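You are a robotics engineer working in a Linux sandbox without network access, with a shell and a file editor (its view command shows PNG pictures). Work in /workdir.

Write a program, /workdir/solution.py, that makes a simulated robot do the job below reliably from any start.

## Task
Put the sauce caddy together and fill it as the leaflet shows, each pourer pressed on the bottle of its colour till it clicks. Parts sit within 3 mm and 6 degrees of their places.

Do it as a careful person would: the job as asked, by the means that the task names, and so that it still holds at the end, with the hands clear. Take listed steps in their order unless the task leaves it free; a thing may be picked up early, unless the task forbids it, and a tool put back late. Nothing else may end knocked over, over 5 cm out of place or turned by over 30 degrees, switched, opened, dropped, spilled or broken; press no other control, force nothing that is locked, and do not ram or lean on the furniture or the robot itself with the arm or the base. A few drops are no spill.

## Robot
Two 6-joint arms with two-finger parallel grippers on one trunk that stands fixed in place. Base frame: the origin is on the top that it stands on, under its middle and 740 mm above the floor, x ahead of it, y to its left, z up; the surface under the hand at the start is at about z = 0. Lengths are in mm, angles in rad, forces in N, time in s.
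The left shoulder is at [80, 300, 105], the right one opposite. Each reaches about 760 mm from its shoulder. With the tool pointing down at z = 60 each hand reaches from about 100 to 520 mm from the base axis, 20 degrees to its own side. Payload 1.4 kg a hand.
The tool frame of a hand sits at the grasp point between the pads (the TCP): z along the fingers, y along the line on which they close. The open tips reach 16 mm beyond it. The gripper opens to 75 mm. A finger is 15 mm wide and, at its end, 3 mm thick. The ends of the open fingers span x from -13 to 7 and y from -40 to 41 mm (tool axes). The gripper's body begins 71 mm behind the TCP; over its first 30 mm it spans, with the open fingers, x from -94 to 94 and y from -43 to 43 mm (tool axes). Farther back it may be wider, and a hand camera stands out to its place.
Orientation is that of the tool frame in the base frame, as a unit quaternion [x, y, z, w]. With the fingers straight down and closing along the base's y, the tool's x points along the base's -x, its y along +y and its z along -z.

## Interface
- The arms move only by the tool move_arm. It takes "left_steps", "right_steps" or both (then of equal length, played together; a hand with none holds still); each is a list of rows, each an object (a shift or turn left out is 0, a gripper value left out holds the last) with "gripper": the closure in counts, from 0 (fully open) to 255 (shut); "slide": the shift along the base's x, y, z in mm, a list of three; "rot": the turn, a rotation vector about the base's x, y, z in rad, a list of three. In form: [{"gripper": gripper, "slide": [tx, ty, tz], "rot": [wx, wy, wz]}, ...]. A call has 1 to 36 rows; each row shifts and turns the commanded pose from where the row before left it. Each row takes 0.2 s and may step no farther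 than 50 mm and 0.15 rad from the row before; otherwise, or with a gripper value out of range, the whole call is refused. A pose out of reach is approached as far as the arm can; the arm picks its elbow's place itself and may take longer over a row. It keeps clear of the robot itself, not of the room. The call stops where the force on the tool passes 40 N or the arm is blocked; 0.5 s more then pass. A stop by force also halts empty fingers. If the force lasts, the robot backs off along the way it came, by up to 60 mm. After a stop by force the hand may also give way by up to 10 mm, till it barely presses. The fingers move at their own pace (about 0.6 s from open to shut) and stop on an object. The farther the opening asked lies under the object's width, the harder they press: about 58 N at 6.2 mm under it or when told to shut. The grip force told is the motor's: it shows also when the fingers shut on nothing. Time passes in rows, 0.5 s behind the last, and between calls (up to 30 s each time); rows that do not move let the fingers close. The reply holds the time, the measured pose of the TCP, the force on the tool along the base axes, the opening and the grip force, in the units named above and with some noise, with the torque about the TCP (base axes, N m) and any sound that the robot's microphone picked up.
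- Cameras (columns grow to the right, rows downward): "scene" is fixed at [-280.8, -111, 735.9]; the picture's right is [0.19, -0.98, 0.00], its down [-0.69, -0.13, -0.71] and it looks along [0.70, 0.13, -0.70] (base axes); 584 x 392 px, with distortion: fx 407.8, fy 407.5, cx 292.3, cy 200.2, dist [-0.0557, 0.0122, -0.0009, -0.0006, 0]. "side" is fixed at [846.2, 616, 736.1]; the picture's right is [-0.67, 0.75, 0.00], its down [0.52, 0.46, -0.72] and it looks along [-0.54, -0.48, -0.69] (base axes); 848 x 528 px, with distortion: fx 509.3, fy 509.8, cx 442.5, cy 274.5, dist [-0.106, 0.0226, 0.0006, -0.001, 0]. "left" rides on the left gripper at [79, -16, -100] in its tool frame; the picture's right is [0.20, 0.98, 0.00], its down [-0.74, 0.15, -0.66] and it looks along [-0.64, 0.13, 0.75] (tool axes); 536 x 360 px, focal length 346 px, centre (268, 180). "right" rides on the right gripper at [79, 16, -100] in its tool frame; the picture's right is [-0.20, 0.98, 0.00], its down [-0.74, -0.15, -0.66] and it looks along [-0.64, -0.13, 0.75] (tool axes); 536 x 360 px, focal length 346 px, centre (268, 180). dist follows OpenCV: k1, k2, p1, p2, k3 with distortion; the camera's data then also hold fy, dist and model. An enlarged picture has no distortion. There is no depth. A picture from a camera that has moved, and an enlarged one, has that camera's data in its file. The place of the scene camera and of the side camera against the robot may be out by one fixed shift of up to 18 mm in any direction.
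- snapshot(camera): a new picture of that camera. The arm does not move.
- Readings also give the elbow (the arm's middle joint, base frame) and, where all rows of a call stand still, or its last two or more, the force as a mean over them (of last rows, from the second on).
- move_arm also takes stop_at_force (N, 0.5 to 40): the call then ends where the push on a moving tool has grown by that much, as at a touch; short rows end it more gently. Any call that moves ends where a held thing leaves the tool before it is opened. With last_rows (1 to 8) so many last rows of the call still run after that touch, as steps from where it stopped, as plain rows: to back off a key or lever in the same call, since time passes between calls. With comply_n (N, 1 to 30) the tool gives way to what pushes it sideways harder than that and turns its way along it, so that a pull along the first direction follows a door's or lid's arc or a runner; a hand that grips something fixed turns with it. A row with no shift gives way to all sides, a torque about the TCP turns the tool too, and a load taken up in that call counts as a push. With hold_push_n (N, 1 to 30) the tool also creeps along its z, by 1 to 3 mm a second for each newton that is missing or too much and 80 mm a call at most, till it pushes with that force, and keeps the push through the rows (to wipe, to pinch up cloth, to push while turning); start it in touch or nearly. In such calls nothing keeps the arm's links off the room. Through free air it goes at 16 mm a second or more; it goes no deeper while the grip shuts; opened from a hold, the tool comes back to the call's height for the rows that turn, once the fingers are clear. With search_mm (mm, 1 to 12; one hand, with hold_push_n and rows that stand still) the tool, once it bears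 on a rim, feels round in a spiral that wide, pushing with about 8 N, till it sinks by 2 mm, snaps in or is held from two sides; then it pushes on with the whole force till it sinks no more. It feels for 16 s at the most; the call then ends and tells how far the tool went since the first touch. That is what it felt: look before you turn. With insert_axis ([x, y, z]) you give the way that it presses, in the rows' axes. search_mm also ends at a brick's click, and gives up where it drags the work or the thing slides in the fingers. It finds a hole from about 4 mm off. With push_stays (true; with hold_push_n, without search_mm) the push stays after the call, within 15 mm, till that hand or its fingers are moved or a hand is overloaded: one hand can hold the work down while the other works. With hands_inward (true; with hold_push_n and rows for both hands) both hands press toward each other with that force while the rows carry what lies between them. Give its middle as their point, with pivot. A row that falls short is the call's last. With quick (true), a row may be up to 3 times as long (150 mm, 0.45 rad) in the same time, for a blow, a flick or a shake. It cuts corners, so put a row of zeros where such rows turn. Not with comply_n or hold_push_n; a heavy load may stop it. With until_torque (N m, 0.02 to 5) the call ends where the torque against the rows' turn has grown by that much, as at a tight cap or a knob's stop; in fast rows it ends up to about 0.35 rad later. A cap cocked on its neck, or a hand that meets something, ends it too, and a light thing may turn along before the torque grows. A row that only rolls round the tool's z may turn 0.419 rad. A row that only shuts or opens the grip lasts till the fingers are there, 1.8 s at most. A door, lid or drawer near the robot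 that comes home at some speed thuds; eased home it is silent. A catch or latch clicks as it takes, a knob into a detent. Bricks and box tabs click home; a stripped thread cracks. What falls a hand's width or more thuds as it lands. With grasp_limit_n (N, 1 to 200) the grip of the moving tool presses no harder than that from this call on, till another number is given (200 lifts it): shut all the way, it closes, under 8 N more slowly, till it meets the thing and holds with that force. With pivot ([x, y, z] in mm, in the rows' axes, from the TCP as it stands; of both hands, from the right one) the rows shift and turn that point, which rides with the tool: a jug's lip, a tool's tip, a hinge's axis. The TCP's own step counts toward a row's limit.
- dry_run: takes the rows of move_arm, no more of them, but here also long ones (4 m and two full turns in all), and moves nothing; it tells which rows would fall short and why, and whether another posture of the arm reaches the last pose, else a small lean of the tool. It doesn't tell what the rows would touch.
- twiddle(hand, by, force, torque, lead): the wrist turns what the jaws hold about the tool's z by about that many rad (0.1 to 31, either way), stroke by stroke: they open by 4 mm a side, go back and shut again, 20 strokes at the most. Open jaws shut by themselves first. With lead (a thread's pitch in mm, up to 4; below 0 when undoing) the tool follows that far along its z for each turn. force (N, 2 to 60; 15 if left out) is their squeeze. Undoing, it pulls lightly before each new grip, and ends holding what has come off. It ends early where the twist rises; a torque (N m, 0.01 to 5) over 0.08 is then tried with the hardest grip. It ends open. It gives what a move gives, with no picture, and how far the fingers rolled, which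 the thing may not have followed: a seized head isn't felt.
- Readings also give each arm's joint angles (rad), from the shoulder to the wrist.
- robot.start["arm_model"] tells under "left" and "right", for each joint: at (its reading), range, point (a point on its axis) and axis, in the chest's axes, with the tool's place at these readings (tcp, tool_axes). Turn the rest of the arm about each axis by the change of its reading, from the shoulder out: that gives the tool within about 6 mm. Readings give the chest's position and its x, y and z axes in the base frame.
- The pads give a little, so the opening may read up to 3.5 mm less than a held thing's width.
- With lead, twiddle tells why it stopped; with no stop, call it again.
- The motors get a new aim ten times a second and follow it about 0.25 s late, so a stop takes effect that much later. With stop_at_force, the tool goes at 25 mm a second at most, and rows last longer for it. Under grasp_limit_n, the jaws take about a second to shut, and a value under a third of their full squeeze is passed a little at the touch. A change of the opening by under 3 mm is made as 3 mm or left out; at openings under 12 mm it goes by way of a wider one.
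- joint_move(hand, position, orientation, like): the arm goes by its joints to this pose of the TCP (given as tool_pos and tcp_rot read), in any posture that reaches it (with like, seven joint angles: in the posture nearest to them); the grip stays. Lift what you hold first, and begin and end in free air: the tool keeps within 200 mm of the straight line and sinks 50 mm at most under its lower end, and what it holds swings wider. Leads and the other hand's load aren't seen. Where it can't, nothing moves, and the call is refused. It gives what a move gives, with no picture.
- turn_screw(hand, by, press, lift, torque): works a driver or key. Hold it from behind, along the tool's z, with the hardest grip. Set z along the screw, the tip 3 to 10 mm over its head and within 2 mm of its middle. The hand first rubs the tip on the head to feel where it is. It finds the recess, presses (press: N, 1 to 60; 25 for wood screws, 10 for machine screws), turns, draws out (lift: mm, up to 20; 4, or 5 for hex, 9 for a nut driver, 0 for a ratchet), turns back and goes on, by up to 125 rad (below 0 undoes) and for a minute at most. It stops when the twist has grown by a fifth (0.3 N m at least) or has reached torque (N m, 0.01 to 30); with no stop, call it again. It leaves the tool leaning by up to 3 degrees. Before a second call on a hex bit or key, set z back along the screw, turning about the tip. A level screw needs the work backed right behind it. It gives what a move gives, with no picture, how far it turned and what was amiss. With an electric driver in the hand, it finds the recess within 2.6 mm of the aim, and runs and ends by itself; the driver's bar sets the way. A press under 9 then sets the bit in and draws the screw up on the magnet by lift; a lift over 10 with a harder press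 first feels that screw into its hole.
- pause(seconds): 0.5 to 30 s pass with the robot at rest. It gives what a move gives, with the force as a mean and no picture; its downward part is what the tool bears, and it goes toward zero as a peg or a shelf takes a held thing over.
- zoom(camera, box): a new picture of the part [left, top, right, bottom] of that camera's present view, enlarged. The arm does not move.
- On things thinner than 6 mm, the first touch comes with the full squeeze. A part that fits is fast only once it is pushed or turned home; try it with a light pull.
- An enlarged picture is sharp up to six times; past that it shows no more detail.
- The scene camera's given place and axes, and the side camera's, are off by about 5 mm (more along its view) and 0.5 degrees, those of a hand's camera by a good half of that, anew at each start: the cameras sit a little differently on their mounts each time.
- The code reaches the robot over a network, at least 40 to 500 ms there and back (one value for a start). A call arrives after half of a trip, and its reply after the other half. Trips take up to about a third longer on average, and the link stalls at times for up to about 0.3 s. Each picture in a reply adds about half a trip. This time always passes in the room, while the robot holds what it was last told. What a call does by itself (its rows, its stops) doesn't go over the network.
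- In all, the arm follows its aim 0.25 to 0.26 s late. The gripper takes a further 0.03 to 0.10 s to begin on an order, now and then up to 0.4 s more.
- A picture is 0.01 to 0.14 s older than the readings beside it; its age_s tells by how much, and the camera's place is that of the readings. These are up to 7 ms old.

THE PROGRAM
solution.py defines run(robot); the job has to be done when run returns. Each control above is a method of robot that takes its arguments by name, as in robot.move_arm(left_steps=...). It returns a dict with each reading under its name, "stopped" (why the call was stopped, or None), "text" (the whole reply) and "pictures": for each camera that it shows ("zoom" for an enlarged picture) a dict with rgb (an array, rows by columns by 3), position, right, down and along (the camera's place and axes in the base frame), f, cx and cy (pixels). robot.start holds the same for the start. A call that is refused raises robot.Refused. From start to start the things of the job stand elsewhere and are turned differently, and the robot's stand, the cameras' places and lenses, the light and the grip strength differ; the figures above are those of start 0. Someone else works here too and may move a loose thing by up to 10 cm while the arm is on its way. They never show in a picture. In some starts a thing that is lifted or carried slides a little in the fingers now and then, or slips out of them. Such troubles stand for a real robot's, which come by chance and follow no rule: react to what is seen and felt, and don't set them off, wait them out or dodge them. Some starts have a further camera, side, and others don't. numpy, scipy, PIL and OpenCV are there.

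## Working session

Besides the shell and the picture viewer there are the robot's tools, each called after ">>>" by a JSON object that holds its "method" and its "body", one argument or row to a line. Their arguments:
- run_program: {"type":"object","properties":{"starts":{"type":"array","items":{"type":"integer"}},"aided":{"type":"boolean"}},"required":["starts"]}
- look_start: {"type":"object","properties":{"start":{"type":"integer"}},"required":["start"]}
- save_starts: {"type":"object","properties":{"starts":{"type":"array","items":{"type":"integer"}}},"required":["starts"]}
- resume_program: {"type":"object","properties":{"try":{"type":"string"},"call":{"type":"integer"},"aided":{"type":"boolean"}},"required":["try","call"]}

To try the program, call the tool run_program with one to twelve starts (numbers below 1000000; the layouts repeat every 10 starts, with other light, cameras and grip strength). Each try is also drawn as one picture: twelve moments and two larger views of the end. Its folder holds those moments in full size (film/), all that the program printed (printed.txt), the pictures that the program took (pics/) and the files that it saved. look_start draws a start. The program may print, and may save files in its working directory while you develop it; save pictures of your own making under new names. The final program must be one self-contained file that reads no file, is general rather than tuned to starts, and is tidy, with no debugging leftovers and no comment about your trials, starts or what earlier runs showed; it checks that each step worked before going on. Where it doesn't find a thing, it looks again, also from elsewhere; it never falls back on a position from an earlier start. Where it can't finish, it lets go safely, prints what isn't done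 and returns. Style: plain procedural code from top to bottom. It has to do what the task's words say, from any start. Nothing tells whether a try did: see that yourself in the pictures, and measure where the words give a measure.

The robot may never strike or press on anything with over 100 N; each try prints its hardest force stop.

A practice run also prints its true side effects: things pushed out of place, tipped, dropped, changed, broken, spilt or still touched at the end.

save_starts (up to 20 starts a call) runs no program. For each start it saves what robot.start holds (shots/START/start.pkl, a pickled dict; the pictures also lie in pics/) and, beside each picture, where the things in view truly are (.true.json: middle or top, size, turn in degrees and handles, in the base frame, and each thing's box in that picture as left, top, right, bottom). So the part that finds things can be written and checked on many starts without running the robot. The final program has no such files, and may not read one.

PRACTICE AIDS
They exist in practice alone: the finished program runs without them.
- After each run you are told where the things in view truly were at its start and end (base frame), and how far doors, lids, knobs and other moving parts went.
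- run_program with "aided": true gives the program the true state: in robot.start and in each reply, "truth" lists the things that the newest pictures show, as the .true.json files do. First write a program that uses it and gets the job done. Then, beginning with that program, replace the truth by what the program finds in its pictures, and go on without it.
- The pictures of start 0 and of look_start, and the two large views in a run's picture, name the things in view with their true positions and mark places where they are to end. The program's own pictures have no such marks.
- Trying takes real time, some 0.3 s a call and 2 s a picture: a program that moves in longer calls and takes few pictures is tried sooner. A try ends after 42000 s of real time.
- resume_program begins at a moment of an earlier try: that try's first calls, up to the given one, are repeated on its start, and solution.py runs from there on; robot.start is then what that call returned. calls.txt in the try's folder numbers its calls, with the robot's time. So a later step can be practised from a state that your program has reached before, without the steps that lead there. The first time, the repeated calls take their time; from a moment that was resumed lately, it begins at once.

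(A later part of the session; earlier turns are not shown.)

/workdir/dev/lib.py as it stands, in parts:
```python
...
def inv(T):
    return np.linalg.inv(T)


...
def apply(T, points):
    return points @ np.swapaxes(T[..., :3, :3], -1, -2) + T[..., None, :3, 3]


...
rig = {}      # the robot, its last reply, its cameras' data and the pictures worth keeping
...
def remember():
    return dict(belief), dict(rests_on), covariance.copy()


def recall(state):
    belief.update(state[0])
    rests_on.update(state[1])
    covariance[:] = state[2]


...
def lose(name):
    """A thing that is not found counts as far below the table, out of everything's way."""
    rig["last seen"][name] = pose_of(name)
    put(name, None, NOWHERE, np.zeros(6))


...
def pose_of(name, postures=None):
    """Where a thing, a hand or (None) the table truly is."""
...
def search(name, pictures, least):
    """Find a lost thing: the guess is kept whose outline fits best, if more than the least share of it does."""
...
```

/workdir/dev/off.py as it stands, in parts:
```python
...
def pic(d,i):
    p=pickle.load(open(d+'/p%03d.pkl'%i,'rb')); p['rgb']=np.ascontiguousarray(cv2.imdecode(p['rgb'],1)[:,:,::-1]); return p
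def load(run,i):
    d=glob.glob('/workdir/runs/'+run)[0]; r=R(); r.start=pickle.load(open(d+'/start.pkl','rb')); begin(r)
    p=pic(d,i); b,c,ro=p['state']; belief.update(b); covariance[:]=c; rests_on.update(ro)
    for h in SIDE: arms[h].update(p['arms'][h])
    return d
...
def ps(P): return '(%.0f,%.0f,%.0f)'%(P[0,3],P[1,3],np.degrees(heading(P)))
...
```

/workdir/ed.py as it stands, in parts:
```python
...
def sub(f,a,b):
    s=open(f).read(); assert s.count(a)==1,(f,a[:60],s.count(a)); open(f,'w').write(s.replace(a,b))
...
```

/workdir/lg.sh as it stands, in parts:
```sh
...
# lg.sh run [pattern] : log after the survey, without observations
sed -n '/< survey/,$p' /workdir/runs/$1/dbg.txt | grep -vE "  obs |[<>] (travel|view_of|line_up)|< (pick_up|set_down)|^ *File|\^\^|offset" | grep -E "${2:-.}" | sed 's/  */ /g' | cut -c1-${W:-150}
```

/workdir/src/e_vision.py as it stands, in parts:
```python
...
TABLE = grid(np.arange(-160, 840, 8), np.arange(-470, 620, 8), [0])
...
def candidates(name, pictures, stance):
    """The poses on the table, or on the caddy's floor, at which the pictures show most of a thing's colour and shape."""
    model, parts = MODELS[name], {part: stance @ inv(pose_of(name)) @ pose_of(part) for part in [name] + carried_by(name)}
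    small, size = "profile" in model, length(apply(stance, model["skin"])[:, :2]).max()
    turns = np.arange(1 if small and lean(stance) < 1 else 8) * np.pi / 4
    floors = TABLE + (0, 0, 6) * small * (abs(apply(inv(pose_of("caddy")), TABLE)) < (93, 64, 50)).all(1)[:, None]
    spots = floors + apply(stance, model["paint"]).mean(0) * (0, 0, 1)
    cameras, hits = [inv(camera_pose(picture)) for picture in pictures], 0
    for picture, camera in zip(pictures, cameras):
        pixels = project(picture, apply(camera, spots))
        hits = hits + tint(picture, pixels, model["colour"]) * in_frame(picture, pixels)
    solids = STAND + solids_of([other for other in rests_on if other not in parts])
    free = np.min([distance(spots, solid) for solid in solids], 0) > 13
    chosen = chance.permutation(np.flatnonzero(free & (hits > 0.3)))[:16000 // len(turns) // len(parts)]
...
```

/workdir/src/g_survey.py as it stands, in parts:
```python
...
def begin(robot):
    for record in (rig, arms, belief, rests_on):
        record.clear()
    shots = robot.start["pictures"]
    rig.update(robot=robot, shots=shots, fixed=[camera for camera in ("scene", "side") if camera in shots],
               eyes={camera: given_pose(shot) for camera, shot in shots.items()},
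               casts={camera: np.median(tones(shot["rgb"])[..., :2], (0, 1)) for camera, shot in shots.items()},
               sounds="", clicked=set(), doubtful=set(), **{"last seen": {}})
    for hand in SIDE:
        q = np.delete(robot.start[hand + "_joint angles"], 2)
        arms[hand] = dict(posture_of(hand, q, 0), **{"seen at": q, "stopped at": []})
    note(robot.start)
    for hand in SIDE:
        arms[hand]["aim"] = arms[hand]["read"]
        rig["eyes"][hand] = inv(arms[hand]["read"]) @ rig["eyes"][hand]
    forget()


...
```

```bash
cd /workdir && cat src/z_run.py src/dbg.py src/extra_drop.py
```

```text
# ------------------------------------------------------------------ the job

def put_down(name):
    """Get rid of a held thing: a board goes back into the holder, the rest onto the table."""
    if name in BOARDS:
        return deliver(name, "holder", IN_HOLDER[name])
    spots = free_spots(name, 20)
    costs = [grade_at(rests_on[name], name, None, spot, SPARE_TO_TAKE, (), inv(belief[name])[None])[0].min() for spot in spots]
    need(len(spots), f"no room for the {name}")
    return deliver(name, None, spots[np.argmin(costs)])


def advance(name):
    """Take the next step that brings a part to its place."""
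    carrier, place = PLACES[name]
    for hand in SIDE:
        held = held_by(hand)
        if held:
            ready = held == name or held == carrier
            fits = ready and grade_at(hand, held, PLACES[held][0], final_pose(held), SPARE_TO_LET_GO, (), inv(belief[held])[None])[0].min() < np.inf
            return deliver(held, *PLACES[held]) if fits else put_down(held)
    need(not is_lost(name) and not is_lost(carrier), f"the {name} or its place was not found")
    cost = best_transfer(name, carrier, place)[0]
    if cost > DETOUR:
        free_cost, hand, take, leave, _ = best_transfer(name, carrier, place, loose_things())
        if free_cost + DETOUR < cost:
            ways, opening = np.stack([take, leave]), MODELS[name]["grip"] + SPARE_TO_TAKE
            others = blockers(hand, ways, opening, [other for other in loose_things() if other != name])
            if others and free_cost + DETOUR * len(others) < cost:
                return put_aside(others[0], hand_points(hand, ways, opening))
        if name not in BOARDS:
            relay_cost, spot = best_stopover(name)
            if relay_cost + DETOUR / 2 < cost:
                return transfer(name, None, spot)
    return transfer(name, carrier, place) if cost < np.inf else arrange()


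def still_there(name, pictures):
    """Check a thing, and if it seems to be gone, again from near by."""
    verdict = check(name, pictures)
    if verdict or verdict is None and name not in rig["doubtful"]:
        return True
    views = close_ups([name])
    for hand in sorted(SIDE, key=lambda hand: -SIDE[hand] * pose_of(name)[1, 3]):
        views += filter(None, [closer_view(hand, name)])
        if check(name, views):
            return True
    pictures += views
    return False


def recover():
    """Find out how things stand after a setback."""
    for hand in SIDE:
        raised = shift(0, 0, 50) @ pose_of(hand)
        if raised[2, 3] < 220 and solve(hand, raised)[1] > 1:
            slide_to(hand, raised)
    for hand in SIDE:
        park(hand)
    pictures = tiles() + [take_picture(hand) for hand in SIDE]
    for name in MODELS:
        if name != "leaflet" and not is_lost(name) and (rests_on[name] is None or name in rig["doubtful"]):
            if not still_there(name, pictures) and rests_on[name] not in SIDE and name not in rig["clicked"]:
                lose(name)
    rig["doubtful"].clear()
    rig["unknown"] = [over_the_table(160 if is_lost("handle board") else 100)]
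    find_all(["caddy", "holder"] + BOARDS + SMALL, pictures, 4)
    rig["unknown"] = []


def keep_trying(amiss, step):
    """Repeat a step till little is amiss, and look again after each setback."""
    trouble, shaken = "it did not come right", False
    for attempt in range(12):
        try:
            if shaken:
                recover()
            shaken = False
            if amiss() < (0.55 if attempt < 3 else 0.7 if attempt < 6 else 0.9):
                return
            step()
        except (Setback, rig["robot"].Refused) as setback:
            say('SETBACK', setback)
            trouble, shaken = str(setback), True
    raise Setback(trouble)


def slide_over(name, goal):
    keep_trying(lambda: length(between(pose_of(name), goal) * (1, 1, 0, 0, 0, 100)) / 20, lambda: drag(name, goal))


def arrange():
    """Slide the caddy and the holder to where the rest of the job is in reach, if they are not there."""
    holder_pose = choose_holder_pose()
    slide_over("caddy", choose_caddy_pose(holder_pose))
    slide_over("holder", holder_pose)


def fit(name):
    keep_trying(lambda: misplacement(name), lambda: advance(name))


def inspect():
    """Look at the filled caddy from several sides. Gives the parts that are not well in their places."""
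    for hand in SIDE:
        park(hand)
    pictures = close_ups(["caddy", *PLACES])
    points = np.vstack([apply(pose_of(name), MODELS[name]["skin"][::3]) for name in PLACES])
    for hand in ("right", "right", "left", "left"):
        pictures += filter(None, [view_of(hand, points, 200, 380, 30, pictures)])
    for name in ["caddy", *PLACES]:
        unsettle(name, 0.5)
        check(name, pictures)
    return unfinished(0.7)


def assemble():
    for hand in SIDE:
        draw_back(hand)
    try:
        survey()
    except Setback as setback:
        say('SETBACK', setback)
        survey()
    holder_home = pose_of("holder")
    with suppress(Setback):
        arrange()
    for name in PLACES:
        fit(name)
        if name in POURERS:
            fit(PLACES[name][0])
        if name == BOARDS[-1] and far_from(pose_of("holder"), holder_home):
            with suppress(Setback):
                slide_over("holder", holder_home)
    for _ in range(3):
        astray = inspect()
        say('INSPECT', astray, np.array([3 * misplacement(name) for name in PLACES]))
        if not astray:
            break
        for name in astray:
            fit(name)


def withdraw(hand):
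    """Set down what a hand may still hold, and park it."""
    troubles = Setback, rig["robot"].Refused
    with suppress(*troubles):
        if held_by(hand):
            put_down(held_by(hand))
    with suppress(*troubles):
        held = held_by(hand)
        if held:
            slide_to(hand, shift(0, 0, -pose_of(held)[2, 3] - 10) @ pose_of(hand), 5, stop_at_force=6)
            put(held, None, pose_of(held), on_table(5))
            let_go(held, hand, arms[hand]["opening"])
    with suppress(*troubles):
        park(hand)


def run(robot):
    begin(robot)
    try:
        assemble()
    except (Setback, robot.Refused) as trouble:
        print("Gave up:", trouble)
    for hand in sorted(SIDE, key=lambda hand: not held_by(hand)):
        withdraw(hand)
    print("Not done: " + ", ".join(unfinished()) if unfinished() else "The caddy is put together and filled.")


# ---- DEBUG HOOKS
import pickle, time, traceback, sys, os
cv2.setNumThreads(1)
np.set_printoptions(precision=1, suppress=True, linewidth=200)
_log = open('dbg.txt', 'w', buffering=1); _pics = []; _truth = {'now': [], 'all': {}}; _gap = {}
_T = {'red bottle': 'soy bottle', 'blue bottle': 'vinegar bottle', 'yellow bottle': 'oil bottle', 'holder': 'divider holder', 'first divider': 'divider', 'second divider': 'divider'}
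def say(*a): print('%4.0f' % rig.get('reply', {}).get('time', 0), *a, file=_log)
def _mid(name, P): return apply(P, np.array([[0, 0, {'leaflet': 133, 'holder': 8.5, 'pepper shaker': 39}.get(name, MODELS[name].get('skin', np.zeros((1, 3)))[:, 2].max() / 2 + (0.75 if 'bottle' in name else 0))]]))[0]
def true_pose(name):
    c = [t for t in _truth['now'] if t['name'] == _T.get(name, name)]
    if not c or is_lost(name): return None
    P = pose_of(name); mid = _mid(name, P)
    t = min(c, key=lambda t: length(np.array(t['centre']) - mid))
    if 'divider' in name and len(c) == 1 and length(mid - t['centre']) > 35: return None
    return t, mid - t['centre'], (np.degrees(heading(P)) - t['yaw'] + 180) % 360 - 180
def relative(tag, name, carrier, place):
    ideal = _mid(name, pose_of(carrier) @ place); hand = rests_on[name] if rests_on[name] in SIDE else None
    b = _mid(name, pose_of(name)) - ideal; r, c = true_pose(name), true_pose(carrier or 'caddy')
    say(tag, name, 'bel', b, 'lean %.1f' % np.degrees(lean(pose_of(name))), *(['true', b - r[1] + c[1], 'tilt', r[0]['tilt'], c[0]['tilt']] if r and c else []),
        *(['F', arms[hand]['force']] if hand else []), *(['bot', c[1] - true_pose('caddy')[1]] if 'pourer' in name and carrier and c and true_pose('caddy') else []))
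def report(names=None):
    for n in names or rests_on:
        r = true_pose(n)
        if r: say('   truth', n, 'err', r[1], '' if 'profile' in MODELS[n] else 'yaw %.1f' % r[2], 'tilt', r[0]['tilt'])
def score():
    o = []; c = true_pose('caddy')
    if not c: return
    C = shift(*c[0]['centre'][:2], 0) @ rot(Z, heading(pose_of('caddy')) - np.radians(c[2]))
    for n in PLACES:
        r = true_pose(n)
        if r: o.append('%s %.1f' % (n[:3], length(_mid(n, C @ inv(pose_of('caddy')) @ final_pose(n)) - r[0]['centre'])) + ('/%d' % r[0]['tilt'] if r[0]['tilt'] else ''))
    say('SCORE', ' '.join(o))
_take = take_picture
def take_picture(camera, point=None, radius=None):
    p = _take(camera, point, radius)
    if p:
        p['id'] = len(_pics); _pics.append(0)
        pickle.dump(dict(p, rgb=cv2.imencode('.jpg', p['rgb'][:, :, ::-1], [1, 97, cv2.IMWRITE_JPEG_SAMPLING_FACTOR, 0x111111])[1], state=(belief, covariance.astype('f4'), rests_on), clicked=rig['clicked'], call=_calls[0], truth=_truth['now']), open('p%03d.pkl' % p['id'], 'wb'))
    return p
_calls = [0]; _trace = open('trace.pkl', 'wb')
def restore(robot, run, i):
    d = '/workdir/runs/' + run
    class R: start = pickle.load(open(d + '/start.pkl', 'rb'))
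    begin(R); rig.update(robot=robot, unknown=[]); p = pickle.load(open(d + '/p%03d.pkl' % i, 'rb'))
    b, c, ro = p['state']; belief.update(b); covariance[:] = c; rests_on.update(ro); rig['clicked'] = p['clicked']
    for h in SIDE: arms[h].update(p['arms'][h])
    pickle.dump(R.start, open('start.pkl', 'wb')); _truth['now'] = p['truth']; _gap['on'] = True
_fit = fit_outline; _last = {}
def fit_outline(name, picture, points, directions, spread):
    r = _fit(name, picture, points, directions, spread); e = seen_from(picture, name)
    miss = to_step(inv(e) @ r[0]); W = r[1] @ np.linalg.inv(np.eye(6) + spread @ r[1]); step = spread @ W @ miss
    _last.update(s=r[2], d=miss @ W @ miss, n=len(points), step=step * [1, 1, 1, 57.3, 57.3, 57.3], sig=np.sqrt(np.diag(spread))[:3], px=project(picture, apply(e @ from_step(step), points)), px0=project(picture, apply(e, points)))
    return r
_obs = observe; _marks = open('marks.pkl', 'wb')
def observe(name, picture):
    r = _obs(name, picture)
    if r is not None:
        say('  obs', picture['id'], picture['camera'], name, 'OK' if r > FITS else 'NO', 'sup %.2f d2 %.0f n %d' % (_last['s'], _last['d'], _last['n']), 'step', _last['step'], 'sig', _last['sig'])
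        pickle.dump((picture['id'], name, r > FITS, _last['px'].astype('f4'), _last['px0'].astype('f2')), _marks); _marks.flush()
    return r
_note = note
def note(reply):
    _note(reply)
    if _gap.get('on'):
        for n in rests_on:
            r = n != 'leaflet' and true_pose(n)
            if r:
                if n in _gap and length(r[1] - _gap[n]) > 5 and not any(f.name == 'drag' for f in traceback.extract_stack()): say('JUMP', n, _gap[n] - r[1], 'on', rests_on[n], 'at', r[0]['centre'], 'tilt', r[0]['tilt'])
                _gap[n] = r[1]
    if reply.get('stopped'): say('STOPPED', reply['stopped'].replace('the force on the tool changed by as much as was asked; the commanded pose now lies on the row\'s line, as far along as the tool got','touch'))
    for k in reply:
        if not any(w in k for w in ('left_', 'right_', 'time', 'text', 'pictures', 'stopped', 'truth', 'joints allow', 'chest', 'arm_model')): say('KEY', k, reply[k])
def _wrap(n):
    f = globals()[n]
    def g(*a, **k):
        t = time.process_time(); say('>', n, *[x for x in a if isinstance(x, str)]); r = f(*a, **k)
        say('<', n, r if isinstance(r, (bool, float, str, np.floating)) or r is None else '', 'cpu %.1f' % (time.process_time() - t))
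        if n in ('search', 'drag') : report([x for x in a if isinstance(x, str) and x in rests_on][:2])
        if n == 'survey': pickle.dump((belief, covariance, rests_on, arms), open('survey.pkl', 'wb')); say('CALLS', _calls[0]); _gap['on'] = True
        return r
    globals()[n] = g
for _n in 'find_leaflet search calibrate survey travel view_of pick_up set_down lead_in drag put_aside put_down press_on still_there lose choose_caddy_pose choose_holder_pose recover inspect'.split():
    if _n in globals(): _wrap(_n)
_S = int(os.getcwd().split('start')[-1]) if 'start' in os.getcwd() else -1
class _Robot:
    def __init__(s, r):
        s.r = r; s.start = dict(r.start); s.Refused = r.Refused
        if _S in globals().get('NO_SIDE', ()): s.start['pictures'] = {k: v for k, v in r.start['pictures'].items() if k != 'side'}
    def __getattr__(s, n):
        def f(**k):
            reply = getattr(s.r, n)(**k); _calls[0] += 1
            if 'truth' in reply: _truth['now'] = reply['truth']
            if n == 'move_arm':
                pickle.dump((_calls[0], [f.name for f in traceback.extract_stack()[-6:-1]], k, {a: b for a, b in reply.items() if a not in ('pictures', 'text')}), _trace); _trace.flush()
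            return reply
        return f
_run = run
def run(robot):
    _truth['now'] = robot.start.get('truth', []); robot = _Robot(robot)
    pickle.dump({k: v for k, v in robot.start.items()}, open('start.pkl', 'wb'))
    try: _run(robot)
    except Exception: say(traceback.format_exc()); print(traceback.format_exc()[-90:])
    if _truth['now']: robot.snapshot(camera='scene'); score()
    report(); say('cpu %.0f' % time.process_time())
    for h in SIDE: say(h, *['%s %s' % (e, np.degrees(belief[h, e]).round(2).tolist()) for e in JOINT_ERRORS], 'eye', to_step(belief[h, 'eye']) * [1, 1, 1, 57, 57, 57])
    for k in ('stand', 'scene', 'side'): say(k, to_step(belief[k]) * [1, 1, 1, 57, 57, 57])
    pickle.dump((belief, covariance, rests_on, rig['eyes']), open('end.pkl', 'wb'))


NO_SIDE = (70, 73, 75, 77)
DROPS = {72: {'first divider': 'up', 'red pourer': 'tip', 'blue pourer': 'lined', 'chilli pot': 'tip', 'yellow bottle': 'lined'},
         78: {'handle board': 'lined', 'red bottle': 'tip', 'yellow pourer': 'cell', 'toothpick pot': 'tip', 'blue pourer': 'off'}}
def _drop(name, mode):
    hand = rests_on[name]; DROPS[_S].pop(name); say('DROP', name, mode)
    if mode == 'tip':
        T = shift(0, 0, 25) @ pose_of(hand); slide_to(hand, T)
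        T = max([T @ rot(Y, a) for a in (-1, 1)], key=lambda T: solve(hand, T)[1]); slide_to(hand, T)
    if mode == 'cell':
        slide_to(hand, shift(*(pose_of('caddy')[:3, 1] * -58)) @ shift(0, 0, 60) @ pose_of(hand))
    if mode == 'off':
        slide_to(hand, shift(*(pose_of('caddy')[:3, 1] * 3)) @ pose_of(hand))
    set_opening(hand, 75); set_opening(hand, 75); set_opening(hand, 0 if mode != 'lined' and mode != 'up' else 60); lose(name); raise Setback('dropped ' + name)
_pick_up0, _line_up0 = pick_up, line_up
def pick_up(name, *a):
    _pick_up0(name, *a); mode = DROPS.get(_S, {}).get(name)
    if mode in ('up', 'tip', 'cell') and (mode != 'cell'): _drop(name, mode)
def line_up(name, *a, **k):
    _line_up0(name, *a, **k); mode = DROPS.get(_S, {}).get(name)
    if mode == 'cell':
        hand = rests_on[name]; DROPS[_S][name] = 'x'
        P = pose_of('caddy') @ shift(59, -29.5, 48) @ rot(Z, 0)
        c, w = grade_at(hand, name, None, P, 8, (), inv(belief[name])[None])
        travel(hand, solve(hand, w[c[:, 0].argmin(), 0, 0])[0]); _drop(name, 'x')
    if mode in ('lined', 'off'): _drop(name, mode)
```

```bash
cd /workdir && cat > e_tmp.py <<'EOF'
from ed import *
sub('e_vision.py', "floors = TABLE + (0, 0, 6) * small * (abs(apply(inv(pose_of(\"caddy\")), TABLE)) < (93, 64, 50)).all(1)[:, None]",
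 "in_caddy = small & (abs(apply(inv(pose_of(\"caddy\")), TABLE)) < (93, 64, 50)).all(1)\n    floors = TABLE + np.outer(in_caddy, (0, 0, 6))")
EOF
cat ed.py; python3 e_tmp.py && ./build.sh dbg extra_drop.py && cat dev/off.py && ls dev runs | head -150
```

```text
import os
os.chdir('/workdir/src')
def sub(f,a,b):
    s=open(f).read(); assert s.count(a)==1,(f,a[:60],s.count(a)); open(f,'w').write(s.replace(a,b))
def func(f,name,new):
    import re
    s=open(f).read(); m=re.search(r'^def '+name+r'\(.*?(?=^\S)',s+'#',re.S|re.M); assert m,name
    open(f,'w').write(s[:m.start()]+(new.rstrip('\n')+'\n\n\n' if new else '')+s[m.end():])
# offline replay helpers
import pickle,glob,re,cv2,numpy as np,lib
from lib import *
np.set_printoptions(precision=2,suppress=True,linewidth=200)
TN={'red bottle': 'soy bottle', 'blue bottle': 'vinegar bottle', 'yellow bottle': 'oil bottle', 'holder': 'divider holder', 'first divider': 'divider', 'second divider': 'divider'}
class R: pass
def pic(d,i):
    p=pickle.load(open(d+'/p%03d.pkl'%i,'rb')); p['rgb']=np.ascontiguousarray(cv2.imdecode(p['rgb'],1)[:,:,::-1]); return p
def load(run,i):
    d=glob.glob('/workdir/runs/'+run)[0]; r=R(); r.start=pickle.load(open(d+'/start.pkl','rb')); begin(r)
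    p=pic(d,i); b,c,ro=p['state']; belief.update(b); covariance[:]=c; rests_on.update(ro)
    for h in SIDE: arms[h].update(p['arms'][h])
    return d
def truth(s,name):
    for f in glob.glob('/workdir/shots/%d/pics/*.true.json'%(s%10))+glob.glob('/workdir/shots/%d/pics/*.true.json'%(s%10+10)):
        import json; j=json.load(open(f)); j=j if isinstance(j,list) else j.get('things',j)
        for t in j:
            if t['name']==TN.get(name,name): return np.array(t['centre'],float)
def survey_pics(run):
    d=glob.glob('/workdir/runs/'+run)[0]; t=open(d+'/dbg.txt').read()
    n=int(re.search(r'try (\d+) ',t[t.index('> search red bottle'):]).group(1)); f=int(re.search(r'obs (\d+) ',t[t.index('> calibrate'):]).group(1))
    load(run,n); forget('red bottle'); return [pic(d,i) for i in range(f-2*len(rig['fixed']),n)]
def truth_all(s):
    import json; out=[]
    for f in glob.glob('/workdir/shots/%d/pics/*.true.json'%(s%10))+glob.glob('/workdir/shots/%d/pics/*.true.json'%(s%10+10)):
        j=json.load(open(f)); out+=j if isinstance(j,list) else j.get('things',j)
    return {t['name']:t for t in out}
def world(s):
    r=R(); r.start=pickle.load(open('/workdir/shots/%d/start.pkl'%s,'rb')); begin(r); rig['unknown']=[]; T=truth_all(s)
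    for h in SIDE:
        for e in JOINT_ERRORS: belief[h,e]=np.zeros(6)
        arms[h].update(posture_of(h,PARKED[h],0))
    for n in ['leaflet','caddy','holder']+SMALL:
        t=T[TN.get(n,n)]; P=shift(*t['centre'][:2],0)@rot(Z,np.radians(t['yaw'])); put(n,None,P,on_table(1))
    for b,p in IN_HOLDER.items(): put(b,'holder',p,on_table(1))
def ps(P): return '(%.0f,%.0f,%.0f)'%(P[0,3],P[1,3],np.degrees(heading(P)))
def trace(run):
    f=open(glob.glob('/workdir/runs/'+run)[0]+'/trace.pkl','rb'); out=[]
    try:
        while True: out.append(pickle.load(f))
    except Exception: return out
dev:
a.txt
b.txt
ba.py
ba1.txt
ba2.txt
cal_008_start7.pkl
col0.py
crop.py
e1.py
e2.py
e3.py
e4.py
f0.py
f1.py
f2.py
f3.py
fit0.py
hdr.py
kin0.py
lib.py
mod0.py
off.py
plan0.pkl
plan1.pkl
plan2.pkl
plan3.pkl
plan4.pkl
plan5.pkl
plan6.pkl
plan7.pkl
plan8.pkl
plan9.pkl
show.py
t1.py
t10.py
t11.py
t12.py
t13.py
t14.py
t15.py
t16.py
t17.py
t18.py
t19.py
t2.py
t20.py
t21.py
t22.py
t23.py
t24.py
t25.py
t26.py
t27.py
t28.py
t29.py
t3.py
t30.py
t31.py
t32.py
t33.py
t34.py
t35.py
t36.py
t37.py
t38.py
t39.py
t4.py
t40.py
t41.py
t5.py
t6.py
t7.py
t8.py
t9.py

runs:
002_start1
003_start4
003_start6
004_start6
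005_start0
005_start1
005_start16
005_start2
005_start3
005_start4
005_start5
005_start7
005_start8
005_start9
006_start4
007_start4
008_start12
008_start19
008_start4
008_start7
009_start12
010_start12
010_start21
010_start33
010_start45
010_start57
011_start25
011_start28
012_start20
012_start22
012_start23
012_start26
012_start31
012_start38
013_start29
013_start32
013_start38
014_start38
014_start40
014_start43
014_start44
014_start51
015_start38
015_start40
015_start42
015_start43
015_start44
015_start46
015_start51
016_start40
016_start42
016_start51
017_start38
017_start42
017_start45
017_start47
017_start49
017_start51
017_start56
018_start45
019_start56
020_start45
020_start49
020_start56
020_start60
020_start61
020_start62
020_start63
020_start64
020_start67
020_start68
021_start62
023_start56
```

```bash
cd /workdir/dev && cat > t42.py <<'EOF'
import sys,time
from off import *
lib.say=lambda *a: print(*a)
lib.close_ups=lambda names: []
run='020_start49'
d=glob.glob('/workdir/runs/'+run)[0]; t=open(d+'/dbg.txt').read()
print([l for l in t.split('\n') if 'search' in l][:12])
ids=[int(x) for x in re.findall(r'obs (\d+) ',t[:t.index('< survey')])]
n=max(ids); load(run,n); pics=[pic(d,i) for i in range(n+1)]
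print(len(pics))
for name in ['caddy','red bottle','blue pourer','chilli pot']:
    P=pose_of(name); b=remember()
    for seen in (False,True):
        lose(name)
        if not seen: rig['last seen'].pop(name)
        t0=time.time(); r=search(name,pics[:2] if name=='caddy' else pics[-25:],0.6); print(name,seen,r,ps(P),ps(pose_of(name)),time.time()-t0); recall(b)
EOF
python3 t42.py; cat t16.py
```

```text
['  10 > search caddy', '  10 < search True cpu 1.1', '  10 > search holder', '  10 < search True cpu 2.0', ' 124 > search red bottle', ' 124 < search True cpu 1.1', ' 124 > search blue bottle', ' 124 < search True cpu 0.9', ' 124 > search yellow bottle', ' 124 < search True cpu 1.0', ' 124 > search red pourer', ' 124 < search True cpu 0.7']
45
guess caddy None lean 0 [359.14 130.53  -0.  ] 0.8334470689986311
caddy False True (357,132,-56) (359,131,-56) 0.5484514236450195
guess caddy None lean 0 [358.99 130.65  -0.  ] 0.8334662585301909
caddy True True (357,132,-56) (359,131,-56) 0.4876573085784912
guess red bottle None lean 0 [ 243.52 -196.2    -0.02] 0.8227283681680705
red bottle False True (244,-196,0) (244,-196,-0) 0.8543045520782471
guess red bottle None lean 0 [ 243.57 -195.99   -0.03] 0.8248371514360082
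red bottle True True (244,-196,0) (244,-196,-0) 0.9256703853607178
guess blue pourer None lean 0 [138.12 218.02   0.  ] 0.8072858501068406
blue pourer False True (138,218,-0) (138,218,-0) 0.5983092784881592
guess blue pourer None lean 0 [138.07 217.86   0.  ] 0.8073242731255189
blue pourer True True (138,218,-0) (138,218,-0) 0.6228423118591309
guess chilli pot None lean 0 [ -24.78 -219.13    0.03] 0.7482743239566692
chilli pot False True (-30,-221,0) (-25,-219,0) 1.866551399230957
guess chilli pot None lean 0 [ 208.14 -278.85    0.  ] 0.0
guess chilli pot None lean 0 [ -24.86 -219.2     0.02] 0.747977935184545
chilli pot True True (-30,-221,0) (-25,-219,0) 3.807560682296753
from off import *
import sys,time
for s in map(int,sys.argv[1:]):
    world(s); t0=time.time(); H=choose_holder_pose(); t1=time.time(); C=choose_caddy_pose(H); t2=time.time()
    print('L%d'%s,'holder',ps(pose_of('holder')),ps(H),'caddy',ps(pose_of('caddy')),ps(C),'t %.0f %.0f'%(t1-t0,t2-t1))
    for n,P in (('caddy',C),('holder',H)):
        if not np.allclose(P,pose_of(n)): d=best_drag(n,P); print('   drag',n,'%.1f'%d[0],d[1],d[3]); belief[n]=P
    o=[]
    for n,(c,p) in PLACES.items():
        a=best_transfer(n,c,p); b=best_transfer(n,c,p,loose_things()) if a[0]>2 else a
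        o.append('%s %.1f%s%s%s'%(n[:3],a[0],'/%.1f'%b[0] if b[0]<a[0]-.5 else '',b[1][0] if b[1] else '-','%.0f'%(180-np.degrees(lean(b[4]))) if b[1] else ''))
        rests_on[n],belief[n]=c,p
    print('   ',' | '.join(o),flush=True)
```

```bash
cd /workdir/dev && (timeout 550 python3 t16.py 0 1 2 3 4 > a.txt 2>&1 & timeout 550 python3 t16.py 5 6 7 8 9 > b.txt 2>&1; wait); cat a.txt b.txt
```

```text
L0 holder (537,388,-157) (537,388,-157) caddy (515,100,48) (359,177,27) t 0 21
   drag caddy 0.4 left []
    fir 0.5l10 | sec 0.5l10 | han 0.8l20 | red 1.2l30 | blu 0.7l10 | yel 0.8l10 | red 0.7l10 | blu 0.9l10 | yel 1.1l10 | chi 0.9l10 | pep 1.0l0 | too 1.0l10
L1 holder (732,-108,166) (637,-148,-177) caddy (453,-60,30) (361,-104,46) t 2 14
   drag caddy 0.3 right []
   drag holder 2.1 right []
    fir 1.8r35 | sec 2.0r35 | han 1.5r35 | red 0.7r0 | blu 0.9r0 | yel 0.8r10 | red 0.9r20 | blu 1.9l40 | yel 0.9r20 | chi 0.8r0 | pep 3.4r20 | too 1.0r10
L2 holder (535,435,-153) (535,435,-153) caddy (334,119,121) (334,119,121) t 0 5
    fir 0.6l10 | sec 0.6l15 | han 0.8l20 | red 1.0l10 | blu 1.2l0 | yel 0.9l10 | red 0.9l20 | blu 0.7l10 | yel 0.9l20 | chi 0.8l10 | pep 1.1l0 | too 0.8l0
L3 holder (701,34,166) (701,34,166) caddy (437,26,-89) (405,-104,-146) t 2 17
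   drag caddy 0.3 right []
    fir inf/3.4l55 | sec inf/3.5l55 | han 4.7r65 | red 1.7r10 | blu 1.0r10 | yel 0.5r0 | red 1.8r20 | blu 1.6r10 | yel 0.8r10 | chi 1.7l30 | pep 1.4r10 | too 1.0r0
L4 holder (633,59,176) (633,59,176) caddy (404,-106,50) (340,-80,83) t 2 19
   drag caddy 0.2 right []
    fir 1.8l30 | sec 1.9l40 | han 2.7l45 | red 1.3r30 | blu 0.7r0 | yel 0.7r10 | red 0.7r10 | blu 0.9r10 | yel 0.8l20 | chi 0.9r0 | pep 1.2r10 | too 1.5l10
L5 holder (662,112,-158) (627,112,-175) caddy (428,27,-177) (428,27,-177) t 2 15
   drag holder 0.8 left []
    fir 1.2l30 | sec 1.6l35 | han 2.3l45 | red 2.0r20 | blu 2.5r20 | yel 0.9l10 | red 1.9l30 | blu 2.5r40 | yel 0.9r20 | chi 2.1l20 | pep 1.6l10 | too 1.7r20
L6 holder (525,431,-146) (525,431,-146) caddy (455,135,41) (385,193,14) t 0 19
   drag caddy 0.2 left []
    fir 0.5l10 | sec 0.6l10 | han 0.8l20 | red 0.6l0 | blu 3.1l50 | yel 0.7l10 | red 0.8l10 | blu 0.8l10 | yel 1.6l30 | chi 0.8l0 | pep 1.1l10 | too inf-
L7 holder (717,22,173) (622,62,156) caddy (401,-17,173) (401,-17,173) t 2 5
   drag holder 1.8 left []
    fir 1.6l35 | sec 1.8l30 | han 1.8l40 | red 2.1r40 | blu 2.8r20 | yel 0.7l10 | red 1.5r30 | blu 1.2r20 | yel 1.3l20 | chi 2.0l20 | pep 1.7l10 | too 1.2r10
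L8 holder (605,399,-139) (605,399,-139) caddy (293,331,-14) (293,331,-14) t 0 5
    fir 0.8l20 | sec 1.1l25 | han 3.4l55 | red 1.6l30 | blu 1.8l10 | yel 0.5l10 | red 0.9l10 | blu 1.4l20 | yel 0.6l10 | chi 1.0l0 | pep 1.8l20 | too 1.2l10
L9 holder (564,-134,172) (564,-134,172) caddy (360,129,-56) (311,126,-84) t 0 18
   drag caddy 0.1 left []
    fir 1.2r30 | sec 0.7r20 | han 1.0r25 | red 1.8l30 | blu 1.0l10 | yel 0.9r20 | red 0.6l10 | blu 0.8l10 | yel 0.8l20 | chi 3.4l50 | pep 0.9l0 | too 1.4l20
```

>>> {"method": "run_program", "body": {
  "starts": [72,78,56,61,63,70,73],
  "aided": true
}}

```text
start 72: the program ran to its end; ended at 679 s after 431 calls; force stops 1, the hardest at 49 N; side effects: none; picture: runs/024_start72/film.png
truly, at the start (base frame, mm): caddy middle [334.0, 119.0, 23.0], turned 121.0 degrees; divider middle [508.0, 488.0, 25.0], turned -153.0 degrees; divider middle [535.0, 435.0, 25.0], turned -153.0 degrees; handle board middle [562.0, 381.0, 80.0], turned -153.0 degrees; soy bottle middle [436.0, 13.0, 52.0], turned 124.0 degrees; vinegar bottle middle [53.0, -70.0, 52.0], turned -40.0 degrees; oil bottle middle [455.0, 277.0, 52.0], turned 172.0 degrees; chilli pot middle [246.0, 28.0, 39.0], turned 139.0 degrees; pepper shaker middle [178.0, -92.0, 39.0], turned 116.0 degrees; toothpick pot middle [255.0, 328.0, 35.0], turned 64.0 degrees; red pourer middle [158.0, -10.0, 15.0], turned -81.0 degrees; blue pourer middle [348.0, 323.0, 15.0], turned 151.0 degrees; yellow pourer middle [351.0, -93.0, 15.0], turned 53.0 degrees; leaflet middle [567.0, -70.0, 133.0], turned -137.0 degrees; divider holder middle [535.0, 435.0, 9.0], turned -153.0 degrees
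truly, at the end (base frame, mm): caddy middle [334.0, 120.0, 23.0], turned 121.0 degrees; divider middle [349.0, 95.0, 26.0], turned -148.0 degrees; divider middle [318.0, 145.0, 26.0], turned -149.0 degrees; handle board middle [334.0, 120.0, 81.0], turned 121.0 degrees; soy bottle middle [339.0, 54.0, 58.0], turned 125.0 degrees; vinegar bottle middle [308.0, 105.0, 58.0], turned -168.0 degrees; oil bottle middle [279.0, 155.0, 58.0], turned 144.0 degrees; chilli pot middle [246.0, 28.0, 39.0], turned 139.0 degrees; pepper shaker middle [178.0, -92.0, 39.0], turned 116.0 degrees; toothpick pot middle [255.0, 328.0, 35.0], turned 64.0 degrees; red pourer middle [179.0, 9.0, 12.0], turned -30.0 degrees; blue pourer middle [348.0, 323.0, 15.0], turned 151.0 degrees; yellow pourer middle [351.0, -93.0, 15.0], turned 53.0 degrees
Gave up: dropped red pourer
Not done: red pourer, blue pourer, yellow pourer, chilli pot, pepper shaker, toothpick pot

start 78: the program ran to its end; ended at 1217 s after 894 calls; force stops 0; side effects: sc vinegar pourer is still touched; picture: runs/024_start78/film.png
truly, at the start (base frame, mm): caddy middle [293.0, 331.0, 23.0], turned -14.0 degrees; divider middle [566.0, 444.0, 25.0], turned -139.0 degrees; divider middle [605.0, 399.0, 25.0], turned -139.0 degrees; handle board middle [645.0, 354.0, 80.0], turned -139.0 degrees; soy bottle middle [185.0, -228.0, 52.0], turned 48.0 degrees; vinegar bottle middle [400.0, -38.0, 52.0], turned -152.0 degrees; oil bottle middle [390.0, 84.0, 52.0], turned -141.0 degrees; chilli pot middle [241.0, 0.0, 39.0], turned 52.0 degrees; pepper shaker middle [446.0, 29.0, 39.0], turned 134.0 degrees; toothpick pot middle [470.0, 131.0, 35.0], turned -105.0 degrees; red pourer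 middle [170.0, 98.0, 15.0], turned -116.0 degrees; blue pourer middle [345.0, -130.0, 15.0], turned 115.0 degrees; yellow pourer middle [268.0, 137.0, 15.0], turned 103.0 degrees; divider holder middle [605.0, 399.0, 9.0], turned -139.0 degrees; leaflet middle [584.0, -125.0, 133.0], turned -136.0 degrees
truly, at the end (base frame, mm): caddy middle [296.0, 334.0, 23.0], turned -14.0 degrees; divider middle [268.0, 341.0, 26.0], turned -104.0 degrees; divider middle [325.0, 327.0, 26.0], turned -104.0 degrees; handle board middle [296.0, 334.0, 81.0], turned 166.0 degrees; soy bottle middle [247.0, 377.0, 58.0], turned -82.0 degrees; vinegar bottle middle [305.0, 362.0, 58.0], turned -97.0 degrees; oil bottle middle [362.0, 349.0, 58.0], turned -85.0 degrees; chilli pot middle [241.0, 0.0, 39.0], turned 52.0 degrees; pepper shaker middle [446.0, 29.0, 39.0], turned 134.0 degrees; toothpick pot middle [470.0, 131.0, 35.0], turned -105.0 degrees; red pourer middle [247.0, 377.0, 112.0], turned -30.0 degrees; blue pourer middle [289.0, 408.0, 446.0], turned -176.0 degrees; yellow pourer middle [268.0, 137.0, 15.0], turned 103.0 degrees
Gave up: the blue pourer or its place was not found
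Not done: blue pourer, yellow pourer, chilli pot, pepper shaker, toothpick pot

start 56: the program ran to its end; ended at 1084 s after 923 calls; force stops 0; side effects: none; picture: runs/024_start56/film.png
truly, at the start (base frame, mm): caddy middle [455.0, 135.0, 23.0], turned 41.0 degrees; divider middle [491.0, 481.0, 25.0], turned -146.0 degrees; divider middle [525.0, 431.0, 25.0], turned -146.0 degrees; handle board middle [558.0, 381.0, 80.0], turned -146.0 degrees; soy bottle middle [146.0, 165.0, 52.0], turned -23.0 degrees; vinegar bottle middle [348.0, -230.0, 52.0], turned 59.0 degrees; oil bottle middle [172.0, -4.0, 52.0], turned 85.0 degrees; chilli pot middle [211.0, 58.0, 39.0], turned 53.0 degrees; pepper shaker middle [380.0, 323.0, 39.0], turned 126.0 degrees; toothpick pot middle [455.0, -185.0, 35.0], turned 93.0 degrees; red pourer middle [66.0, 147.0, 15.0], turned -40.0 degrees; blue pourer middle [345.0, 28.0, 15.0], turned -77.0 degrees; yellow pourer middle [420.0, -123.0, 15.0], turned 139.0 degrees; divider holder middle [525.0, 431.0, 9.0], turned -146.0 degrees; leaflet middle [689.0, -2.0, 133.0], turned -143.0 degrees
truly, at the end (base frame, mm): caddy middle [393.0, 177.0, 23.0], turned 47.0 degrees; divider middle [372.0, 156.0, 26.0], turned 137.0 degrees; divider middle [412.0, 199.0, 26.0], turned 137.0 degrees; handle board middle [393.0, 178.0, 81.0], turned -133.0 degrees; soy bottle middle [331.0, 153.0, 58.0], turned -25.0 degrees; vinegar bottle middle [372.0, 195.0, 58.0], turned 166.0 degrees; oil bottle middle [410.0, 241.0, 58.0], turned 162.0 degrees; chilli pot middle [375.0, 114.0, 45.0], turned 70.0 degrees; pepper shaker middle [414.0, 156.0, 45.0], turned 103.0 degrees; toothpick pot middle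 [454.0, 200.0, 41.0], turned -172.0 degrees; red pourer middle [331.0, 153.0, 112.0], turned -24.0 degrees; blue pourer middle [372.0, 195.0, 112.0], turned 156.0 degrees; yellow pourer middle [410.0, 241.0, 112.0], turned 147.0 degrees
The caddy is put together and filled.

start 61: the program ran to its end; ended at 1111 s after 866 calls; force stops 0; side effects: none; picture: runs/024_start61/film.png
truly, at the start (base frame, mm): caddy middle [453.0, -60.0, 23.0], turned 30.0 degrees; divider middle [747.0, -49.0, 25.0], turned 166.0 degrees; divider middle [732.0, -108.0, 25.0], turned 166.0 degrees; handle board middle [717.0, -166.0, 80.0], turned 166.0 degrees; soy bottle middle [89.0, -8.0, 52.0], turned -177.0 degrees; vinegar bottle middle [249.0, 49.0, 52.0], turned -118.0 degrees; oil bottle middle [201.0, -106.0, 52.0], turned -159.0 degrees; chilli pot middle [273.0, -204.0, 39.0], turned -128.0 degrees; pepper shaker middle [365.0, 96.0, 39.0], turned 12.0 degrees; toothpick pot middle [71.0, -101.0, 35.0], turned -26.0 degrees; red pourer middle [272.0, 159.0, 15.0], turned 152.0 degrees; blue pourer middle [544.0, 77.0, 15.0], turned 118.0 degrees; yellow pourer middle [272.0, -36.0, 15.0], turned 123.0 degrees; leaflet middle [514.0, -360.0, 133.0], turned -178.0 degrees; divider holder middle [732.0, -108.0, 9.0], turned 166.0 degrees
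truly, at the end (base frame, mm): caddy middle [351.0, -108.0, 23.0], turned -1.0 degrees; divider middle [322.0, -107.0, 26.0], turned -91.0 degrees; divider middle [381.0, -108.0, 26.0], turned -91.0 degrees; handle board middle [351.0, -108.0, 81.0], turned 179.0 degrees; soy bottle middle [293.0, -78.0, 58.0], turned -48.0 degrees; vinegar bottle middle [352.0, -78.0, 58.0], turned -119.0 degrees; oil bottle middle [411.0, -79.0, 58.0], turned -171.0 degrees; chilli pot middle [292.0, -136.0, 45.0], turned -119.0 degrees; pepper shaker middle [351.0, -138.0, 45.0], turned 122.0 degrees; toothpick pot middle [409.0, -138.0, 41.0], turned -117.0 degrees; red pourer middle [293.0, -78.0, 112.0], turned 130.0 degrees; blue pourer middle [352.0, -78.0, 112.0], turned 97.0 degrees; yellow pourer middle [411.0, -79.0, 112.0], turned 139.0 degrees
The caddy is put together and filled.

start 63: the program ran to its end; ended at 1088 s after 912 calls; force stops 0; side effects: none; picture: runs/024_start63/film.png
truly, at the start (base frame, mm): caddy middle [437.0, 26.0, 23.0], turned -89.0 degrees; divider middle [715.0, 93.0, 25.0], turned 166.0 degrees; divider middle [701.0, 34.0, 25.0], turned 166.0 degrees; handle board middle [686.0, -24.0, 80.0], turned 166.0 degrees; soy bottle middle [306.0, -21.0, 52.0], turned 30.0 degrees; vinegar bottle middle [316.0, 73.0, 52.0], turned 111.0 degrees; oil bottle middle [211.0, -113.0, 52.0], turned -89.0 degrees; chilli pot middle [384.0, 201.0, 39.0], turned -35.0 degrees; pepper shaker middle [232.0, 119.0, 39.0], turned -113.0 degrees; toothpick pot middle [21.0, -151.0, 35.0], turned -124.0 degrees; red pourer middle [1.0, 92.0, 15.0], turned -65.0 degrees; blue pourer middle [160.0, 131.0, 15.0], turned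 91.0 degrees; yellow pourer middle [185.0, 4.0, 15.0], turned -152.0 degrees; leaflet middle [354.0, -351.0, 133.0], turned -174.0 degrees; divider holder middle [701.0, 34.0, 9.0], turned 166.0 degrees
truly, at the end (base frame, mm): caddy middle [385.0, -134.0, 23.0], turned -163.0 degrees; divider middle [414.0, -126.0, 26.0], turned 107.0 degrees; divider middle [357.0, -143.0, 26.0], turned 107.0 degrees; handle board middle [385.0, -134.0, 81.0], turned -163.0 degrees; soy bottle middle [450.0, -146.0, 58.0], turned 17.0 degrees; vinegar bottle middle [393.0, -164.0, 58.0], turned 48.0 degrees; oil bottle middle [336.0, -179.0, 58.0], turned -121.0 degrees; chilli pot middle [433.0, -90.0, 45.0], turned -58.0 degrees; pepper shaker middle [375.0, -107.0, 45.0], turned -156.0 degrees; toothpick pot middle [319.0, -124.0, 41.0], turned -67.0 degrees; red pourer middle [450.0, -146.0, 112.0], turned -168.0 degrees; blue pourer middle [393.0, -164.0, 112.0], turned 177.0 degrees; yellow pourer middle [336.0, -179.0, 112.0], turned 165.0 degrees; leaflet middle [354.0, -351.0, 133.0], turned -174.0 degrees
The caddy is put together and filled.

start 70: the program ran to its end; ended at 973 s after 645 calls; force stops 0; side effects: none; picture: runs/024_start70/film.png
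truly, at the start (base frame, mm): caddy middle [515.0, 100.0, 23.0], turned 48.0 degrees; divider middle [514.0, 443.0, 25.0], turned -157.0 degrees; divider middle [537.0, 388.0, 25.0], turned -157.0 degrees; handle board middle [560.0, 333.0, 80.0], turned -157.0 degrees; soy bottle middle [426.0, -61.0, 52.0], turned 59.0 degrees; vinegar bottle middle [196.0, -35.0, 52.0], turned 80.0 degrees; oil bottle middle [136.0, -142.0, 52.0], turned -58.0 degrees; chilli pot middle [23.0, 153.0, 39.0], turned -118.0 degrees; pepper shaker middle [165.0, 55.0, 39.0], turned -43.0 degrees; toothpick pot middle [301.0, 27.0, 35.0], turned -32.0 degrees; red pourer middle [290.0, 288.0, 15.0], turned -61.0 degrees; blue pourer middle [153.0, 206.0, 15.0], turned -45.0 degrees; yellow pourer middle [342.0, -16.0, 15.0], turned -40.0 degrees; divider holder middle [537.0, 388.0, 9.0], turned -157.0 degrees; leaflet middle [610.0, -106.0, 133.0], turned -135.0 degrees
truly, at the end (base frame, mm): caddy middle [358.0, 178.0, 23.0], turned 18.0 degrees; divider middle [331.0, 169.0, 26.0], turned 108.0 degrees; divider middle [386.0, 187.0, 26.0], turned 108.0 degrees; handle board middle [359.0, 178.0, 81.0], turned -162.0 degrees; soy bottle middle [293.0, 189.0, 58.0], turned 77.0 degrees; vinegar bottle middle [349.0, 206.0, 58.0], turned 127.0 degrees; oil bottle middle [404.0, 223.0, 58.0], turned 0.0 degrees; chilli pot middle [23.0, 153.0, 39.0], turned -118.0 degrees; pepper shaker middle [165.0, 55.0, 39.0], turned -43.0 degrees; toothpick pot middle [301.0, 27.0, 35.0], turned -32.0 degrees; red pourer middle [293.0, 189.0, 112.0], turned -83.0 degrees; blue pourer middle [349.0, 206.0, 112.0], turned 1.0 degrees; yellow pourer middle [404.0, 223.0, 112.0], turned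 28.0 degrees
Gave up: it did not come right
Not done: chilli pot, pepper shaker, toothpick pot

start 73: the program ran to its end; ended at 1409 s after 972 calls; force stops 0; side effects: none; picture: runs/024_start73/film.png
truly, at the start (base frame, mm): caddy middle [437.0, 26.0, 23.0], turned -89.0 degrees; divider middle [715.0, 93.0, 25.0], turned 166.0 degrees; divider middle [701.0, 34.0, 25.0], turned 166.0 degrees; handle board middle [686.0, -24.0, 80.0], turned 166.0 degrees; soy bottle middle [306.0, -21.0, 52.0], turned 30.0 degrees; vinegar bottle middle [316.0, 73.0, 52.0], turned 111.0 degrees; oil bottle middle [211.0, -113.0, 52.0], turned -89.0 degrees; chilli pot middle [384.0, 201.0, 39.0], turned -35.0 degrees; pepper shaker middle [232.0, 119.0, 39.0], turned -113.0 degrees; toothpick pot middle [21.0, -151.0, 35.0], turned -124.0 degrees; red pourer middle [1.0, 92.0, 15.0], turned -65.0 degrees; blue pourer middle [160.0, 131.0, 15.0], turned 91.0 degrees; yellow pourer middle [185.0, 4.0, 15.0], turned -152.0 degrees; leaflet middle [354.0, -351.0, 133.0], turned -174.0 degrees; divider holder middle [701.0, 34.0, 9.0], turned 166.0 degrees
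truly, at the end (base frame, mm): caddy middle [352.0, -88.0, 23.0], turned -150.0 degrees; divider middle [378.0, -74.0, 26.0], turned 120.0 degrees; divider middle [327.0, -102.0, 26.0], turned 120.0 degrees; handle board middle [352.0, -88.0, 81.0], turned -150.0 degrees; soy bottle middle [418.0, -84.0, 58.0], turned 29.0 degrees; vinegar bottle middle [366.0, -114.0, 58.0], turned 92.0 degrees; oil bottle middle [314.0, -142.0, 58.0], turned 142.0 degrees; chilli pot middle [390.0, -34.0, 45.0], turned -55.0 degrees; pepper shaker middle [339.0, -63.0, 45.0], turned -144.0 degrees; toothpick pot middle [287.0, -91.0, 41.0], turned -84.0 degrees; red pourer middle [418.0, -84.0, 112.0], turned -165.0 degrees; blue pourer middle [366.0, -114.0, 112.0], turned 180.0 degrees; yellow pourer middle [314.0, -142.0, 112.0], turned 158.0 degrees; leaflet middle [354.0, -351.0, 133.0], turned -174.0 degrees
The caddy is put together and filled.
```

```bash
cd /workdir; cat lg.sh; for s in 56 61 63 73 70; do echo == $s; ./lg.sh 024_start$s 'SETBACK|JUMP|SCORE|INSPECT|lose|AGREE|DROP' | cut -c1-200 | head -20; done
```

```text
#!/bin/bash
# lg.sh run [pattern] : log after the survey, without observations
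sed -n '/< survey/,$p' /workdir/runs/$1/dbg.txt | grep -vE "  obs |[<>] (travel|view_of|line_up)|< (pick_up|set_down)|^ *File|\^\^|offset" | grep -E "${2:-.}" | sed 's/  */ /g' | cut -c1-${W:-150}
== 56
 465 JUMP yellow bottle [ 1. -2.8 -16.8] on left at [334.0, 249.0, 143.0] tilt 10
 470 JUMP yellow bottle [-0. -1.9 16. ] on left at [410.0, 242.0, 101.0] tilt 1
 501 SETBACK the fingers missed the red pourer
 527 SETBACK the fingers missed the red pourer
1002 JUMP toothpick pot [ 6.1 -3.3 -17.4] on right at [152.0, -50.0, 36.0] tilt 3
1004 JUMP toothpick pot [-5.4 2.1 17.4] on right at [138.0, -49.0, 40.0] tilt 1
1078 INSPECT [] [0.5 0.5 0.4 0.6 1.5 1.2 0. 0. 0. 1. 1.3 0.5]
1084 SCORE fir 1.1 sec 1.2 han 1.0 red 1.0 blu 2.2 yel 1.8 red 1.1 blu 2.3 yel 1.9 chi 0.7 pep 1.1 too 0.8
== 61
 371 JUMP handle board [-0.6 6.3 0.4] on holder at [646.0, -213.0, 80.0] tilt 6
 736 JUMP blue bottle [-1. 5. 3.] on caddy at [351.0, -74.0, 60.0] tilt 1
 736 JUMP blue pourer [-1.9 0.4 -5.2] on left at [351.0, -75.0, 114.0] tilt 1
 846 JUMP yellow bottle [-3. 6. 2.] on caddy at [410.0, -77.0, 59.0] tilt 1
 846 JUMP yellow pourer [-1.5 1.3 -5.7] on left at [410.0, -78.0, 113.0] tilt 2
1046 INSPECT ['pepper shaker'] [0.4 0.1 0.3 1.1 0.5 0.4 0. 0. 0. 0.5 2.6 0.2]
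1104 INSPECT [] [0.6 0.3 0.3 1. 0.2 0.5 0. 0. 0. 0.6 1.1 0.3]
1111 SCORE fir 0.7 sec 0.7 han 0.0 red 0.7 blu 0.7 yel 0.7 red 0.9 blu 0.9 yel 0.9 chi 0.7 pep 0.7 too 0.7
== 63
 251 JUMP first divider [0. 5.5 0.1] on left at [412.0, -126.0, 82.0] tilt 0
 321 JUMP second divider [ 0.1 5.1 -5.1] on left at [356.0, -141.0, 76.0] tilt 4
 323 JUMP second divider [-0.5 -4.2 4.1] on left at [355.0, -145.0, 70.0] tilt 1
 854 JUMP yellow bottle [-5. -1. 3.] on caddy at [333.0, -181.0, 60.0] tilt 1
1080 INSPECT [] [0.3 0.8 0.5 0.2 1.4 1.6 0. 0. 0. 0.4 1.4 1.2]
1088 SCORE fir 1.0 sec 0.4 han 0.0 red 1.0 blu 1.9 yel 1.3 red 1.2 blu 2.0 yel 1.4 chi 1.5 pep 1.8 too 1.4
== 73
 319 JUMP first divider [ 2.9 4. -1.2] on left at [377.0, -74.0, 80.0] tilt 0
 627 JUMP blue bottle [-3.2 5.8 -0.6] on right at [366.0, -114.0, 102.0] tilt 1
1292 INSPECT ['toothpick pot'] [0.4 0.2 0.8 0.2 0.7 1.4 0. 0. 0. 0.7 1.3 2.2]
1401 INSPECT [] [0.3 0.2 0.6 0.2 0.8 1.3 0. 0. 0. 0.7 1.3 0.9]
1408 SCORE fir 0.9 sec 0.9 han 0.0 red 0.2 blu 0.9 yel 2.0 red 0.5 blu 1.0 yel 2.0 chi 2.0 pep 1.8 too 1.3
== 70
 566 JUMP red bottle [-5.1 -2.5 0.9] on left at [284.0, 196.0, 113.0] tilt 0
 603 JUMP blue bottle [-5.1 1.6 1. ] on left at [343.0, 226.0, 122.0] tilt 2
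 644 JUMP yellow bottle [-5.1 3.5 0.7] on left at [412.0, 234.0, 129.0] tilt 1
 973 SCORE fir 1.1 sec 0.1 han 1.0 red 1.2 blu 0.1 yel 1.6 red 1.3 blu 0.5 yel 1.7 chi 288.9 pep 223.4 too 186.8
```

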